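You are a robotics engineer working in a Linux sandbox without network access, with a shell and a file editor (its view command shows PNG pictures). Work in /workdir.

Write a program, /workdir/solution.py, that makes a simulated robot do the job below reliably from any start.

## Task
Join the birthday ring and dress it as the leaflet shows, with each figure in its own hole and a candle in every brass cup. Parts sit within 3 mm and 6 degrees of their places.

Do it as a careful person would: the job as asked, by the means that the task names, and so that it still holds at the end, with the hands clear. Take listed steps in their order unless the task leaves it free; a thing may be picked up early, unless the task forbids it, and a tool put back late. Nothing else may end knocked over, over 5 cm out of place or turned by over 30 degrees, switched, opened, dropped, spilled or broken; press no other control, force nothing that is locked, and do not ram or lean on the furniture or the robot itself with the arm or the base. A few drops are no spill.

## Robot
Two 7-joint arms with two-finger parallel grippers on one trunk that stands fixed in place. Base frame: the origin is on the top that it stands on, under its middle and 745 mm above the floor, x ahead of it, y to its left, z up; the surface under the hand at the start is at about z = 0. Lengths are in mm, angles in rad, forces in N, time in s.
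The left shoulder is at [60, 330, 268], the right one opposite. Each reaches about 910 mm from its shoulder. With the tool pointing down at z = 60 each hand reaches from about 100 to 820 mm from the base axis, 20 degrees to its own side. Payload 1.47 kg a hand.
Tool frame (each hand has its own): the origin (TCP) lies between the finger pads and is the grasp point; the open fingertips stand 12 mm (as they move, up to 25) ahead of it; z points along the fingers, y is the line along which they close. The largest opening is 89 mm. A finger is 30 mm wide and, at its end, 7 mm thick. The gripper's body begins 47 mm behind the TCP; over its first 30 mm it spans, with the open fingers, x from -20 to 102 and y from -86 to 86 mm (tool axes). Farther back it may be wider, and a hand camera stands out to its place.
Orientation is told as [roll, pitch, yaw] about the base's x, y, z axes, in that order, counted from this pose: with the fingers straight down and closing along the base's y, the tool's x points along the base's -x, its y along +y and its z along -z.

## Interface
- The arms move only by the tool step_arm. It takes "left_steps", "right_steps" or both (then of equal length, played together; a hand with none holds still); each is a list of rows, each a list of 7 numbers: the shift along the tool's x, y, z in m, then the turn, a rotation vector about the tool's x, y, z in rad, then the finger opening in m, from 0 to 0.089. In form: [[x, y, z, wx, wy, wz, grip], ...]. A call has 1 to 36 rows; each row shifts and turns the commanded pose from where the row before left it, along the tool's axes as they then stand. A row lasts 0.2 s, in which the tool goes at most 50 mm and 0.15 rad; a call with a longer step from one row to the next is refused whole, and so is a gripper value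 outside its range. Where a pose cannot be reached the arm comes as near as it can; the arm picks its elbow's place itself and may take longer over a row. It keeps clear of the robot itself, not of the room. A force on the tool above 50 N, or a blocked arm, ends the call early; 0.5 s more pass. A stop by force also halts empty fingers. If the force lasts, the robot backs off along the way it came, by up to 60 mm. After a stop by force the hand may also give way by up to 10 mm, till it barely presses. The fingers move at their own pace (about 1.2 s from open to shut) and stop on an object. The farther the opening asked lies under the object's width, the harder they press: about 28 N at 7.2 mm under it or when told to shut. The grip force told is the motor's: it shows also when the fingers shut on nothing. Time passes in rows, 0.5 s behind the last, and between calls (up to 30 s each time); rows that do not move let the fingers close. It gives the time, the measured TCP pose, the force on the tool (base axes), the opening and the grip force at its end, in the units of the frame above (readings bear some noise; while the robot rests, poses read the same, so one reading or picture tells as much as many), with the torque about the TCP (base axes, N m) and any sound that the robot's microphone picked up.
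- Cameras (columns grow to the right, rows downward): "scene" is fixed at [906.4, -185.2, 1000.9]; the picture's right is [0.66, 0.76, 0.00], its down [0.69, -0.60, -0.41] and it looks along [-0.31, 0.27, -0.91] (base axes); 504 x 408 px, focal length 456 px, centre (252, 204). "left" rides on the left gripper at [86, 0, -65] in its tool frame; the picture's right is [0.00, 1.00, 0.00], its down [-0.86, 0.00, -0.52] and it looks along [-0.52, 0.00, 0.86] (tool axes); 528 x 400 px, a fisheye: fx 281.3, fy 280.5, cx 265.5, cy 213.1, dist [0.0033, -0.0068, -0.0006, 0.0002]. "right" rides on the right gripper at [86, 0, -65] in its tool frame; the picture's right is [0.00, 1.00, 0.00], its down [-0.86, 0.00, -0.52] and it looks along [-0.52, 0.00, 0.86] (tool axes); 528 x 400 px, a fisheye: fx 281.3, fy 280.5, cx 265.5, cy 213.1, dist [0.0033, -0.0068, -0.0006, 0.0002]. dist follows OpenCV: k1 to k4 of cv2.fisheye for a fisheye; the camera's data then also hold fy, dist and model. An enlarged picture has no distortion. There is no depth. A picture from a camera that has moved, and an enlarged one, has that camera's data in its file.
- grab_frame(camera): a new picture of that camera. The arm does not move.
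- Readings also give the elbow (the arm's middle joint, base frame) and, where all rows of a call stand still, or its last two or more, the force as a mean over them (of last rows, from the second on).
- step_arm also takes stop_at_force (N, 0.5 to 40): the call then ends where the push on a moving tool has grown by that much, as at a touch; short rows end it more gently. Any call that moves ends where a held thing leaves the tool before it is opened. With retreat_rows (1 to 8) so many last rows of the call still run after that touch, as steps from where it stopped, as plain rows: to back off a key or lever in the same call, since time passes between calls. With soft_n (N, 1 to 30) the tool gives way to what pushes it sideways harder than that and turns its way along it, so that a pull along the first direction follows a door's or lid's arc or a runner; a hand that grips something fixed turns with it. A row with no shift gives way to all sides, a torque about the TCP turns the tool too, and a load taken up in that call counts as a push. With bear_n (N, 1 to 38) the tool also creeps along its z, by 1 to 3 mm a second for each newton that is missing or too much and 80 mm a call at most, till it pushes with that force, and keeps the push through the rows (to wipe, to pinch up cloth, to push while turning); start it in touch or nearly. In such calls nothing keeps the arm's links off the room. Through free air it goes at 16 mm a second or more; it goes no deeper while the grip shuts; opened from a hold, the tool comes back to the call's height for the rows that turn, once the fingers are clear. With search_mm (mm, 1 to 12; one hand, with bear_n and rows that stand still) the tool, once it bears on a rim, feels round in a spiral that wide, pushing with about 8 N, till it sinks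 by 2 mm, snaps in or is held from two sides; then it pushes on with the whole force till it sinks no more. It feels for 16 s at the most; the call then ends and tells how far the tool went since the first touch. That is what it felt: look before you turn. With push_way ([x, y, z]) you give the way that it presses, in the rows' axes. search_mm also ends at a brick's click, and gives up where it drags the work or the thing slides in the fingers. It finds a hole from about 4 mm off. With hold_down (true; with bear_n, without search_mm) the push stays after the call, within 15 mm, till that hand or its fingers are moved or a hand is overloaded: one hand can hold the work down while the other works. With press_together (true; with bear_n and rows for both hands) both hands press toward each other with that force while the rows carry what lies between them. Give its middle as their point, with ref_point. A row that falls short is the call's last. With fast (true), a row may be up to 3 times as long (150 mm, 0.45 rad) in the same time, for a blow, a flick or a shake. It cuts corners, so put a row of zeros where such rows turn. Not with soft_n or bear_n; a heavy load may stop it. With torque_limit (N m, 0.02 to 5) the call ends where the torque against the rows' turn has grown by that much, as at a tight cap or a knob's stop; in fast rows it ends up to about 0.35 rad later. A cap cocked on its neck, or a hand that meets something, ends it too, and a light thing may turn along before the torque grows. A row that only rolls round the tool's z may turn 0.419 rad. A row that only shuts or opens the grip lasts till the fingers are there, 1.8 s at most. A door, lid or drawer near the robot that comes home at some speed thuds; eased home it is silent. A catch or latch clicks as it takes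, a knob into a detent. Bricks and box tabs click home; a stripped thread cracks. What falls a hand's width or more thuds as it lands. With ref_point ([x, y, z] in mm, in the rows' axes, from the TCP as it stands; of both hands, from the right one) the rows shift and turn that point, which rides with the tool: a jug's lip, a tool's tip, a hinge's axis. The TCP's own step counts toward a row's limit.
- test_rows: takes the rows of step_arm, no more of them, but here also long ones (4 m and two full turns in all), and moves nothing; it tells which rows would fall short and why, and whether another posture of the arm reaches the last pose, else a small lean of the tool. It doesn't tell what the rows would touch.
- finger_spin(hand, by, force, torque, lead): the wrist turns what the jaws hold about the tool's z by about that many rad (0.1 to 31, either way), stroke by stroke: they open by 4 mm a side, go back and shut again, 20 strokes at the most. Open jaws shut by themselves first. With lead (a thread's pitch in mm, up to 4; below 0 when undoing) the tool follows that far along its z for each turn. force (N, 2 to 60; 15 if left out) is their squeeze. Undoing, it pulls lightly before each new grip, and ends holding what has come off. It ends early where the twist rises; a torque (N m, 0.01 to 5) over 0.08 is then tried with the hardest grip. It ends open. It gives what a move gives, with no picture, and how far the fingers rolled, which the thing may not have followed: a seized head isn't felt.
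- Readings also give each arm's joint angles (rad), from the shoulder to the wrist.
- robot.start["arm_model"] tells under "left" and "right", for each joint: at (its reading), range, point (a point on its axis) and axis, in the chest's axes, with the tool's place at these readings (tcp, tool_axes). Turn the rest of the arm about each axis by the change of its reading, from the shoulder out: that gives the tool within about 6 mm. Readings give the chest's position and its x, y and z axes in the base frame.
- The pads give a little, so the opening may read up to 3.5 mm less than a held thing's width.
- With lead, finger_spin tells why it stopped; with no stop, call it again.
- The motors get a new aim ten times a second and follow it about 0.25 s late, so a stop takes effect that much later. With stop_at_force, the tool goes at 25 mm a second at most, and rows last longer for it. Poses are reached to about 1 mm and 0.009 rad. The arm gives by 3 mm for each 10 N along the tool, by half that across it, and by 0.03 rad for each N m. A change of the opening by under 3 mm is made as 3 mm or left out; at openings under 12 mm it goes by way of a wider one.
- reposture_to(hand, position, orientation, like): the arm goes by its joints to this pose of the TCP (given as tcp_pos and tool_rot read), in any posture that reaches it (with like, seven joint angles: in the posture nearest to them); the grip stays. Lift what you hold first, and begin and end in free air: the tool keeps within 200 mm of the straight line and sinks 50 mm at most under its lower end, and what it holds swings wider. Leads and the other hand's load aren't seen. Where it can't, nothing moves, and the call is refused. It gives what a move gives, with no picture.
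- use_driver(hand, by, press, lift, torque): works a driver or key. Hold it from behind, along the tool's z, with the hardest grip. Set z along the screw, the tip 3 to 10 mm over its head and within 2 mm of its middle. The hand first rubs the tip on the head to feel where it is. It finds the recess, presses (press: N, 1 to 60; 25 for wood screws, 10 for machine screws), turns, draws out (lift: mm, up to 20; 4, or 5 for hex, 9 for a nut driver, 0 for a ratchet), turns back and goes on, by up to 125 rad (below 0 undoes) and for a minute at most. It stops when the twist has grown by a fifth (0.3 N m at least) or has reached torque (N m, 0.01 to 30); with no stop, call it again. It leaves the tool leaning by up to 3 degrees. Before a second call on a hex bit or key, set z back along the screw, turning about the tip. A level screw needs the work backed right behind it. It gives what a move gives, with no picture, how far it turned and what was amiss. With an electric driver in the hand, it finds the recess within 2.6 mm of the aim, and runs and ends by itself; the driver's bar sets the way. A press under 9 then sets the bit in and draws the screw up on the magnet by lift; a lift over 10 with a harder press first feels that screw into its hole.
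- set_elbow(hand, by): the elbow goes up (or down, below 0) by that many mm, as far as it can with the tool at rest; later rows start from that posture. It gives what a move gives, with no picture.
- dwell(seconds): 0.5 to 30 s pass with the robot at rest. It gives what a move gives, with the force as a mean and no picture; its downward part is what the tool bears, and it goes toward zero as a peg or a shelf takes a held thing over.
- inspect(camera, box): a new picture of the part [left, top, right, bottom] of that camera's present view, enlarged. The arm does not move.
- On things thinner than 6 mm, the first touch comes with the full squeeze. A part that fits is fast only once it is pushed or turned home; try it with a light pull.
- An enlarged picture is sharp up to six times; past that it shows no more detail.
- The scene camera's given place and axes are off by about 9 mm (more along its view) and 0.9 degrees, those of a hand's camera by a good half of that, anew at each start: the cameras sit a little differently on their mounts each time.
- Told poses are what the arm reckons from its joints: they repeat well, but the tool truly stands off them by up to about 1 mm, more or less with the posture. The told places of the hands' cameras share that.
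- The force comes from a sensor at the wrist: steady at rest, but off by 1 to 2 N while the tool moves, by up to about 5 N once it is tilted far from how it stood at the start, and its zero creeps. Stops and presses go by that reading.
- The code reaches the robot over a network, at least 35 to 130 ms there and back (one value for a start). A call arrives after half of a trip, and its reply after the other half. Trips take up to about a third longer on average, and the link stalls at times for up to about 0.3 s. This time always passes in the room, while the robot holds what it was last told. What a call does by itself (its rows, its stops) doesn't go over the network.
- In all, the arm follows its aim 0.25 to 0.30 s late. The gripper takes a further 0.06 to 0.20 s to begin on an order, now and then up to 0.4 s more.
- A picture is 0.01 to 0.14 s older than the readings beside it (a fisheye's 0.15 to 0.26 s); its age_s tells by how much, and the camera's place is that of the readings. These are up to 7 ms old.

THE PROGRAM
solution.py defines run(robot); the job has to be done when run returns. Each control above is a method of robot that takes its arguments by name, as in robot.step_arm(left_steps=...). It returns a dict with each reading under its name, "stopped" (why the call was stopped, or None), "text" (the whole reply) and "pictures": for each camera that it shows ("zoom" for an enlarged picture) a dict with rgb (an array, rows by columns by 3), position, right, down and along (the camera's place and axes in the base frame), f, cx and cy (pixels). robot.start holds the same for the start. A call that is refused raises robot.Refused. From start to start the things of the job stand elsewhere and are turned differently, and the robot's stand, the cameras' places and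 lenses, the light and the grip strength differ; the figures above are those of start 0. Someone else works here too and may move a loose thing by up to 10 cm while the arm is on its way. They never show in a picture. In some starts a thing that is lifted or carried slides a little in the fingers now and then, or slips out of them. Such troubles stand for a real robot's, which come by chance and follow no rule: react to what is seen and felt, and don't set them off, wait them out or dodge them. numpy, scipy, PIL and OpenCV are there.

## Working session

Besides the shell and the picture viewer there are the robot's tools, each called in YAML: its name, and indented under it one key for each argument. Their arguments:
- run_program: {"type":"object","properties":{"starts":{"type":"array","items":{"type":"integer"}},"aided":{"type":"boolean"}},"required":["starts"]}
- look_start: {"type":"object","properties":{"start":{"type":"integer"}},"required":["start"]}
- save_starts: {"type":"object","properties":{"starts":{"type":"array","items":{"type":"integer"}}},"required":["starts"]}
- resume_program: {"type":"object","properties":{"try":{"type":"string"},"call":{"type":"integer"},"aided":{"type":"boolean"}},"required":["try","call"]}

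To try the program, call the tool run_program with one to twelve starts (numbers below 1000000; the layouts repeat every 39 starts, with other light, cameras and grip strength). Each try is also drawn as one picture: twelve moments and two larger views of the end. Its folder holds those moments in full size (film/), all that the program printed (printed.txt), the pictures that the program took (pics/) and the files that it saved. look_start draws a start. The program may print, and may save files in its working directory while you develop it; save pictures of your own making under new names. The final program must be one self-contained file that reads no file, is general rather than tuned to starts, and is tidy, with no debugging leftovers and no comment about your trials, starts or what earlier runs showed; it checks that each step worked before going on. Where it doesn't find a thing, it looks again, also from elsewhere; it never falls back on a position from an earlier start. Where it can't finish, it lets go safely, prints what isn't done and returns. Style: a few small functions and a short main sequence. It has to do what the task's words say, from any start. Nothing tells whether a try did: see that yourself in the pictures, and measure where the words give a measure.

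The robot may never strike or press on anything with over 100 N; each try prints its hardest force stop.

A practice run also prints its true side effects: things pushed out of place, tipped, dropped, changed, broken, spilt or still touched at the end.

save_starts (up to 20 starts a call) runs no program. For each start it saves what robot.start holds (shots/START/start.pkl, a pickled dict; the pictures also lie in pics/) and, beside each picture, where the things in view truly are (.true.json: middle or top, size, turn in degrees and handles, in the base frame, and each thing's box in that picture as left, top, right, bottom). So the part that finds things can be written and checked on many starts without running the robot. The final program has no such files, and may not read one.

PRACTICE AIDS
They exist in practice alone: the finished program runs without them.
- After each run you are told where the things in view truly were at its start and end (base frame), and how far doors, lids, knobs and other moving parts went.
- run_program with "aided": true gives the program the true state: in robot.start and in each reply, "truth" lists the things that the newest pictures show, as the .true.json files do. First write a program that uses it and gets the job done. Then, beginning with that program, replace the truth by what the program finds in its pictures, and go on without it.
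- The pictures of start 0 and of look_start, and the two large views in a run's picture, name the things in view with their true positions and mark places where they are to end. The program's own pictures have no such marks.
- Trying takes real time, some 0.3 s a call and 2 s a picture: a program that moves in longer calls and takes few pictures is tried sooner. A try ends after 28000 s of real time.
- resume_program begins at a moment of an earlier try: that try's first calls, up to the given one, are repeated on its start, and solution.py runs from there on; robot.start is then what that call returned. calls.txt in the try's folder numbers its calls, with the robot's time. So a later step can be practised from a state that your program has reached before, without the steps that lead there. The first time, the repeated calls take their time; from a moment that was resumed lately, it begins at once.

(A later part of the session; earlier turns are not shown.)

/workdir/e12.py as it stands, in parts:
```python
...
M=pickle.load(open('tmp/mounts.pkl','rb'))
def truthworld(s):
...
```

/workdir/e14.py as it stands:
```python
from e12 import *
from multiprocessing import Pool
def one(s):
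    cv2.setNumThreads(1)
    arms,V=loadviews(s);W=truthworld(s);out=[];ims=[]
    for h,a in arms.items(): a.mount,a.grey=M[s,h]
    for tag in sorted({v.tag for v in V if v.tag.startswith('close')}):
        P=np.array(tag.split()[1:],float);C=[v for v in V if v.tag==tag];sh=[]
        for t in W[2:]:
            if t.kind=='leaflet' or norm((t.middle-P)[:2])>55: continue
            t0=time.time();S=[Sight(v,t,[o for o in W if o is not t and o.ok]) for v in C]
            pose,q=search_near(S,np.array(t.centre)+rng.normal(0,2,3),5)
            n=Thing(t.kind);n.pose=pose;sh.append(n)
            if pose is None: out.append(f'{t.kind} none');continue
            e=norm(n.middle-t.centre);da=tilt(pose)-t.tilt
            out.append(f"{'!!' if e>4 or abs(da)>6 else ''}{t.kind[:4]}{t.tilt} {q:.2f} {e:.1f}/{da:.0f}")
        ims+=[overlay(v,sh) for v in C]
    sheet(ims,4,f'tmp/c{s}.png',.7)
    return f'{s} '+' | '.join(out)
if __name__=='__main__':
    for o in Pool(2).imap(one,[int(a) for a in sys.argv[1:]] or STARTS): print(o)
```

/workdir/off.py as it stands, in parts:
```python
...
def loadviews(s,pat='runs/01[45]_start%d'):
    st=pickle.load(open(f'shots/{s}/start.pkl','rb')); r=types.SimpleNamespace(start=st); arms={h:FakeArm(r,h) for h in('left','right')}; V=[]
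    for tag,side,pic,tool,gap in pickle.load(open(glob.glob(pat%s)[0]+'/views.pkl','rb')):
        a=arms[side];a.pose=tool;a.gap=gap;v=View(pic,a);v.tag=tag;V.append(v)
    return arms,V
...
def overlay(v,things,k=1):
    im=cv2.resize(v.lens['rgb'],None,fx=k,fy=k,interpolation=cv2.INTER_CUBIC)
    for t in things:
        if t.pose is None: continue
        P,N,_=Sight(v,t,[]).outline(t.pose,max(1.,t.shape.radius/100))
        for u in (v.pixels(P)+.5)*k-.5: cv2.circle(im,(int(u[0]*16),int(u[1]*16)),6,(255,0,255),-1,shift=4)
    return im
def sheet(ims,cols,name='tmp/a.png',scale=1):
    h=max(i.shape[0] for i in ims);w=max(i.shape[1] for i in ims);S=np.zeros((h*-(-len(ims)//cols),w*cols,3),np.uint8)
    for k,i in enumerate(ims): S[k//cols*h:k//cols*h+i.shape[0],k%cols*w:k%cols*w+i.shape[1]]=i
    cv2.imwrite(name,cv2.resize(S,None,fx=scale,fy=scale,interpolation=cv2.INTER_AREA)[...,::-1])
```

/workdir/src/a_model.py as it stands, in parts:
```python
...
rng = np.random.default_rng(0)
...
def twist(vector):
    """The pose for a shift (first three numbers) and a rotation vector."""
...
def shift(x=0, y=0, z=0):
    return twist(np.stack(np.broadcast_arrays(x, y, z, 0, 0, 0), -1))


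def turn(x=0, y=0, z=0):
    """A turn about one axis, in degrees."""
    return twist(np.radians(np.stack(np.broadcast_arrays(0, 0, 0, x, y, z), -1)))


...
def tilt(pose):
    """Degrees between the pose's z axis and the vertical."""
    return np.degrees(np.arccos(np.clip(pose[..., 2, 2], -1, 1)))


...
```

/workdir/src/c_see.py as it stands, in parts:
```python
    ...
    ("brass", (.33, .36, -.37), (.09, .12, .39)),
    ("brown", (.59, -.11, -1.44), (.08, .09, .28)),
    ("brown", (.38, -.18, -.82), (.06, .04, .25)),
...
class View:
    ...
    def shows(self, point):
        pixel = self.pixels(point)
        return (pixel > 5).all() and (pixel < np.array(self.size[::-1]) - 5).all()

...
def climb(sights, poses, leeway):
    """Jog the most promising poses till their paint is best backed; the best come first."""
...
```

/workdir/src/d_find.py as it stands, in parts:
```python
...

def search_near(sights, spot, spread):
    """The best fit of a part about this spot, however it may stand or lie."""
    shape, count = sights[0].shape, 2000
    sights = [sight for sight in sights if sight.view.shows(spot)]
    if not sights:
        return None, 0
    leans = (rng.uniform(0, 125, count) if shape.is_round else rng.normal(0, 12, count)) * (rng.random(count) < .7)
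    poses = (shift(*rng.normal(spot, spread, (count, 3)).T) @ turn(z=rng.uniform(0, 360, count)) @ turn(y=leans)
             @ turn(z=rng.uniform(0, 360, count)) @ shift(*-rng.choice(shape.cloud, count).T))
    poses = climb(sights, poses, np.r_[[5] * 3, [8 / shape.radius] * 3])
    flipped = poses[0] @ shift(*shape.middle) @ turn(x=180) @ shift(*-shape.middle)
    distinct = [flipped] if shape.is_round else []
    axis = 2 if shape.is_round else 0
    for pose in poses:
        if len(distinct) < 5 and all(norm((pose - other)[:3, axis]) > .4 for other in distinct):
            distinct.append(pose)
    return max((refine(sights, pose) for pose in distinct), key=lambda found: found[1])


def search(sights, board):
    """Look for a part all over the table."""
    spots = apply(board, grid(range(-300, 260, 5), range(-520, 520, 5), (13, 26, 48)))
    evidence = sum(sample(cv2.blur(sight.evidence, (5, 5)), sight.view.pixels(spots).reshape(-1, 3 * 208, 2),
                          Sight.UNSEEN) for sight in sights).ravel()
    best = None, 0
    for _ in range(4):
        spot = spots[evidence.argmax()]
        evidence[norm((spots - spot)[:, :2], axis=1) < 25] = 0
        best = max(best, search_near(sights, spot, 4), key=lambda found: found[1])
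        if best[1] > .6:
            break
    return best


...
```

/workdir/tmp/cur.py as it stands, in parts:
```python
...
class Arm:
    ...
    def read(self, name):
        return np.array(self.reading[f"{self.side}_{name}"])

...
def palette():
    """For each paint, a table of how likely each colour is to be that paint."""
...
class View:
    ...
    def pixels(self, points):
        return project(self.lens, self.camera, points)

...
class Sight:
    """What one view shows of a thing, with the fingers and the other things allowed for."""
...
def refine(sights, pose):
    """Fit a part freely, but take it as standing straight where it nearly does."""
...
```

View /workdir/tmp/a.png

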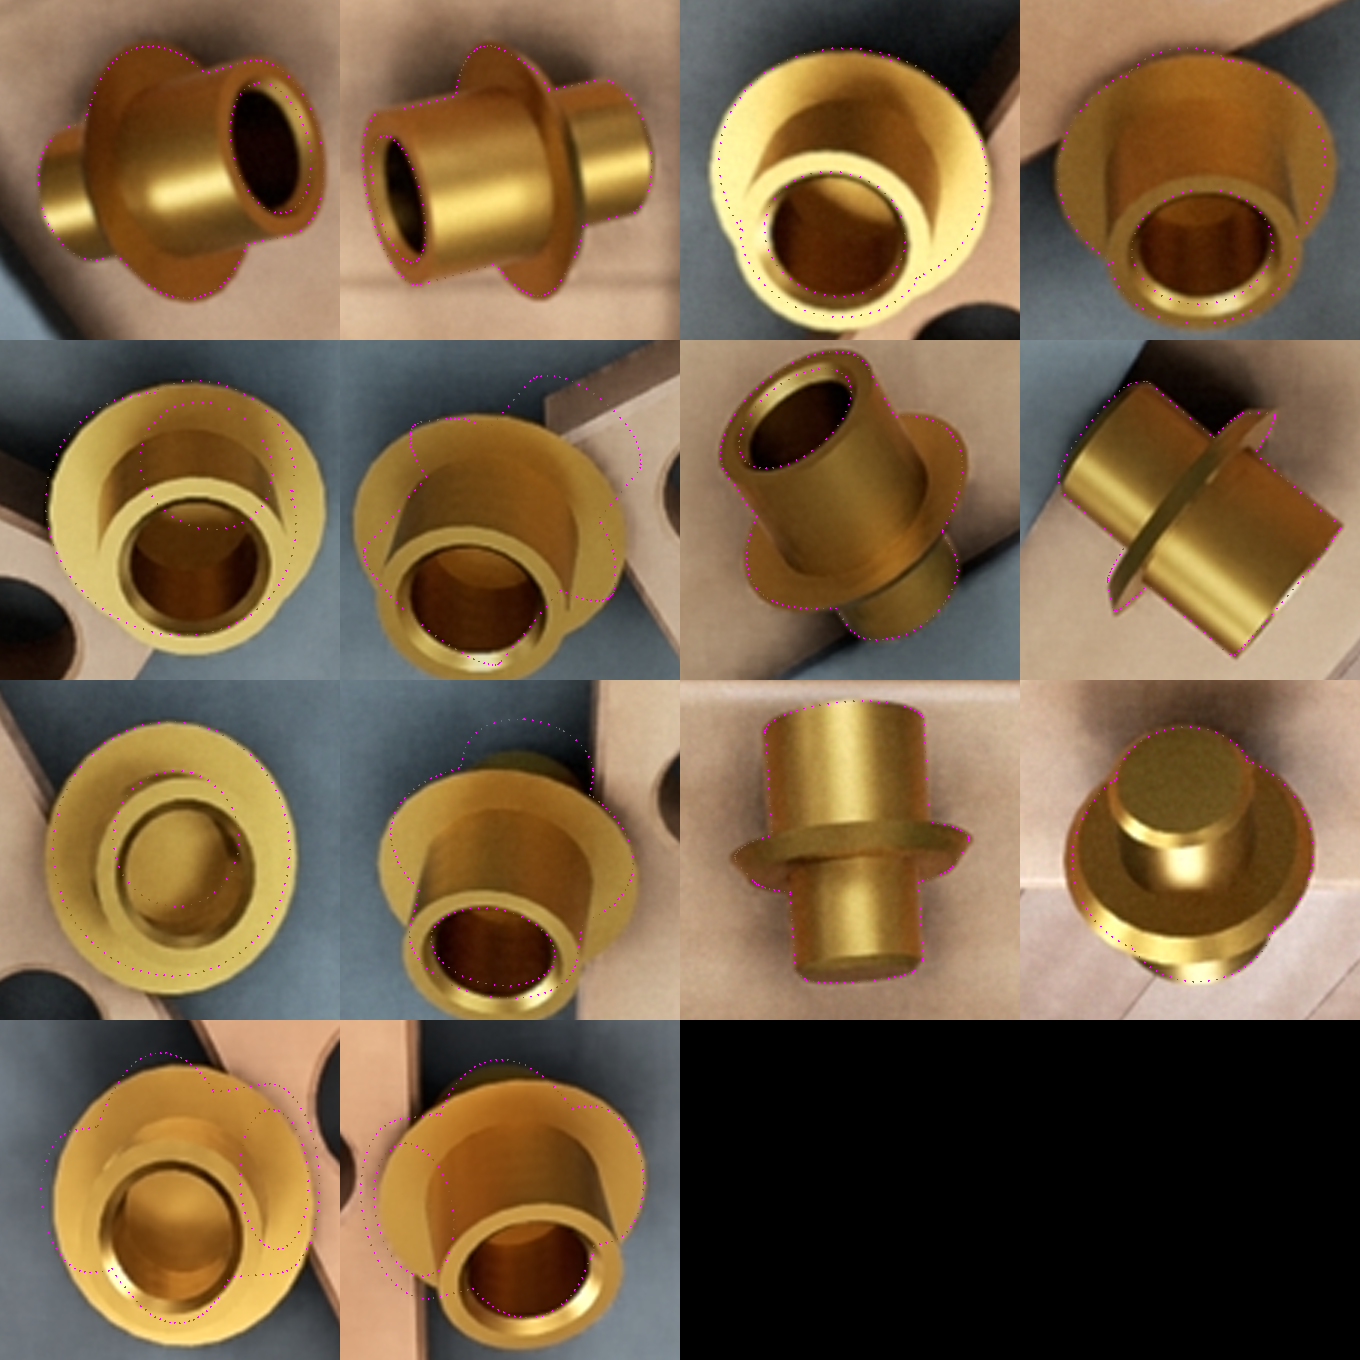

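```bash
cd /workdir && export OMP_NUM_THREADS=1 && cat > e15.py <<'E'
from e12 import *
ims=[]
for s in (4,7,19,38,27):
    arms,V=loadviews(s);W=truthworld(s)
    for h,a in arms.items(): a.mount,a.grey=M[s,h]
    for tag in sorted({v.tag for v in V if v.tag.startswith('close')}):
        P=np.array(tag.split()[1:],float);C=[v for v in V if v.tag==tag]
        for t in W[2:]:
            if t.kind!='cup' or norm((t.middle-P)[:2])>55 or t.tilt>20: continue
            S=[Sight(v,t,[o for o in W if o is not t and o.ok]) for v in C]
            t.pose,q=refine(S,shift(*t.centre)@shift(z=-14.25));print(s,round(q,2),np.round(t.middle-t.centre,1),round(tilt(t.pose)),t.tilt)
            for v,x in zip(C,S):
                u=(v.pixels(t.middle)*2).astype(int); ims.append(overlay(v,[t],2)[u[1]-120:u[1]+120,u[0]-120:u[0]+120])
                pm=np.dstack([x.paint,palette()['yellow'][v.shades],palette()['wax'][v.shades]])
                ims.append(cv2.resize(np.uint8(pm*255),None,fx=2,fy=2)[u[1]-120:u[1]+120,u[0]-120:u[0]+120])
sheet(ims,4)
E
python3 e15.py
```

```text
4 0.65 [-1.2  0.1 -1.6] 5 8
7 0.69 [ 1.  -0.6 -1.6] 6 7
19 0.66 [-0.1  1.4 -1.5] 9 7
38 0.72 [-0.3  0.8 -1. ] 6 7
27 0.27 [ 2.4 -1.9  2.7] 9 0
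```

View /workdir/tmp/a.png

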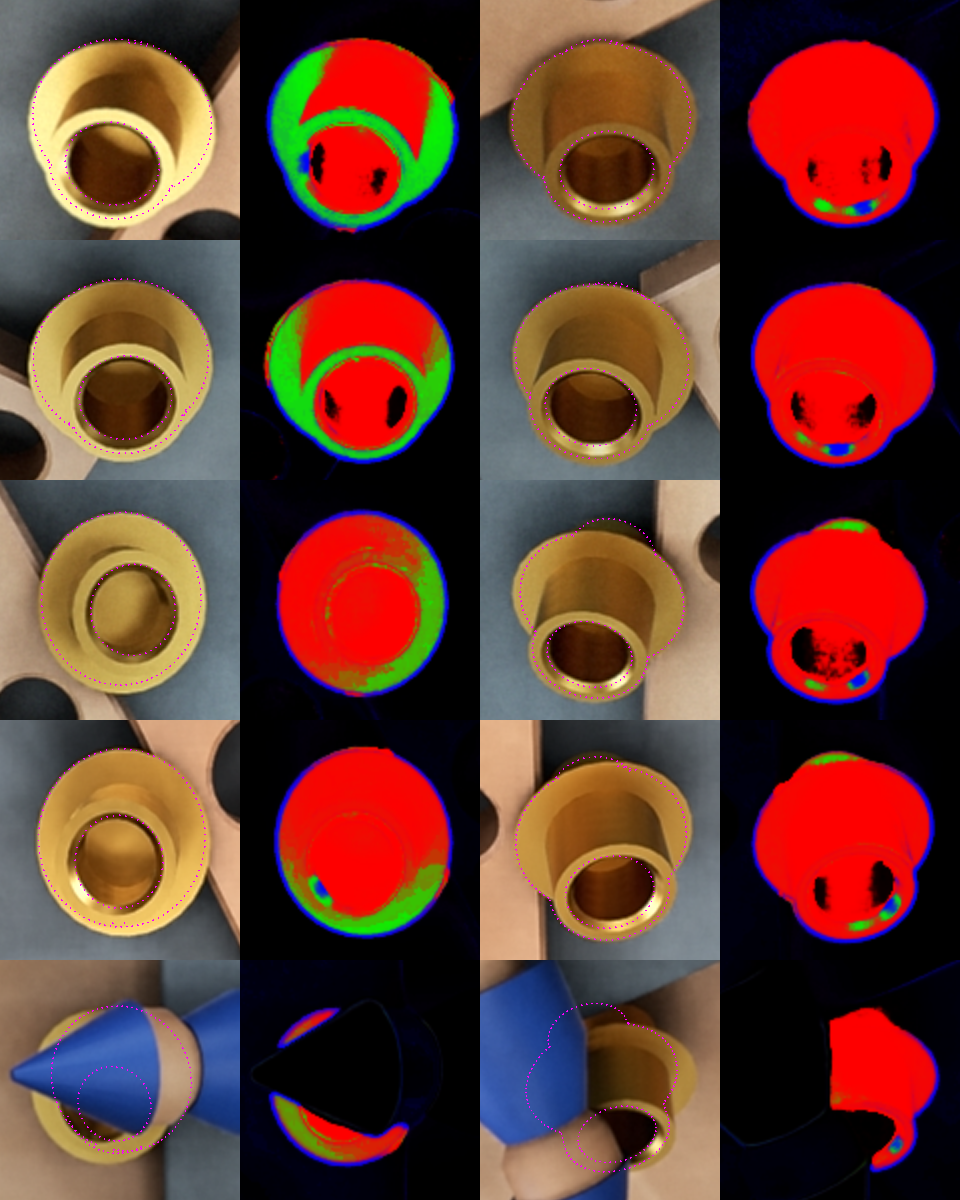

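```bash
cd /workdir && export OMP_NUM_THREADS=1 && python3 - <<'E'
p='src/c_see.py';s=open(p).read()
s=s.replace('''    ("brown", (.59''','''    ("brass", (.2, .38, .15), (.04, .08, .3)),
    ("brown", (.59''')
open(p,'w').write(s)
p='src/d_find.py';s=open(p).read()
a=s.index('def search_near');b=s.index('def search(')
s=s[:a]+'''def search_near(sights, spot, spread):
    """The best fit of a part about this spot, however it may stand or lie."""
    shape, count = sights[0].shape, 1200
    sights = [sight for sight in sights if sight.view.shows(spot)]
    if len(sights) < 2:
        return None, 0
    guesses = []
    for steepest, turning in ((0, [0, 0, 1]), (135 if shape.is_round else 30, [1, 1, 1])):
        around_z, lean, spin = rng.uniform(0, [360, steepest, 360], (count, 3)).T
        poses = (shift(*rng.normal(spot, spread, (count, 3)).T) @ turn(z=around_z) @ turn(y=lean) @ turn(z=spin)
                 @ shift(*-rng.choice(shape.cloud, count).T))
        for pose in climb(sights, poses, np.r_[5, 5, 5, np.multiply(turning, 8 / shape.radius)]):
            axes = [2] if shape.is_round else [0, 2]
            if len(guesses) < 2 + steepest / 30 and all(norm((pose - old)[:3, axes]) > .3 for old in guesses):
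                guesses.append(pose)
    best = surest(refine(sights, pose) for pose in guesses)
    middle = best[0] @ shift(*shape.middle)
    jogs = [turn(x=180), *twist(rng.normal(size=(3, 6)) * [2, 2, 2, .1, .1, .1])]
    return surest([best] + [refine(sights, middle @ jog @ shift(*-shape.middle)) for jog in jogs])


def surest(finds):
    return max(finds, key=lambda found: found[1])


'''+s[b:]
open(p,'w').write(s)
E
for r in "rims=[circle(7.7, 28.5, 24)]" "rims=[circle(6.3, 27, 24)]" "rims=[]"; do sed -i -E "s/rims=\[(circle.*)?\]\),/$r),/" src/a_model.py; grep -n "rims=\[" src/a_model.py; python3 e14.py 1 4 7 19 38; done
```

```text
167:                  rims=[circle(7.7, 28.5, 24)]),
1 cup63 0.84 1.1/-0
4 cup8 0.69 1.4/-1 | gnom112 0.68 1.3/0 | red18 0.88 1.6/-0
7 cup7 0.71 1.6/-2 | fir100 0.79 1.7/-1 | cup63 0.81 2.2/-1
19 acor84 0.68 1.6/-0 | !!toad0 0.75 1.7/6 | cup7 0.70 0.7/-0 | red12 0.95 0.6/-0 | cup109 0.84 1.0/1
38 gnom94 0.74 0.7/-1 | cup7 0.72 1.1/-1 | red15 0.93 0.8/0
167:                  rims=[circle(6.3, 27, 24)]),
1 cup63 0.87 1.1/1
4 cup8 0.68 1.9/-3 | gnom112 0.68 1.3/0 | red18 0.88 1.6/-0
7 cup7 0.66 1.6/-0 | fir100 0.79 1.7/-1 | cup63 0.83 2.2/0
19 acor84 0.68 1.6/-0 | !!toad0 0.75 1.7/6 | cup7 0.71 1.3/2 | red12 0.95 0.6/-0 | cup109 0.84 1.0/1
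38 gnom94 0.74 0.7/-1 | cup7 0.74 1.4/0 | red15 0.93 0.8/0
167:                  rims=[]),
1 cup63 0.90 1.1/-0
4 cup8 0.72 3.9/5 | gnom112 0.68 1.3/0 | red18 0.88 1.6/-0
7 cup7 0.70 1.6/4 | fir100 0.79 1.7/-1 | cup63 0.83 2.2/0
19 acor84 0.68 1.6/-0 | !!toad0 0.75 1.7/6 | !!cup7 0.68 4.0/11 | red12 0.95 0.6/-0 | cup109 0.84 1.0/1
38 gnom94 0.74 0.7/-1 | !!cup7 0.69 3.5/16 | red15 0.93 0.8/0
```

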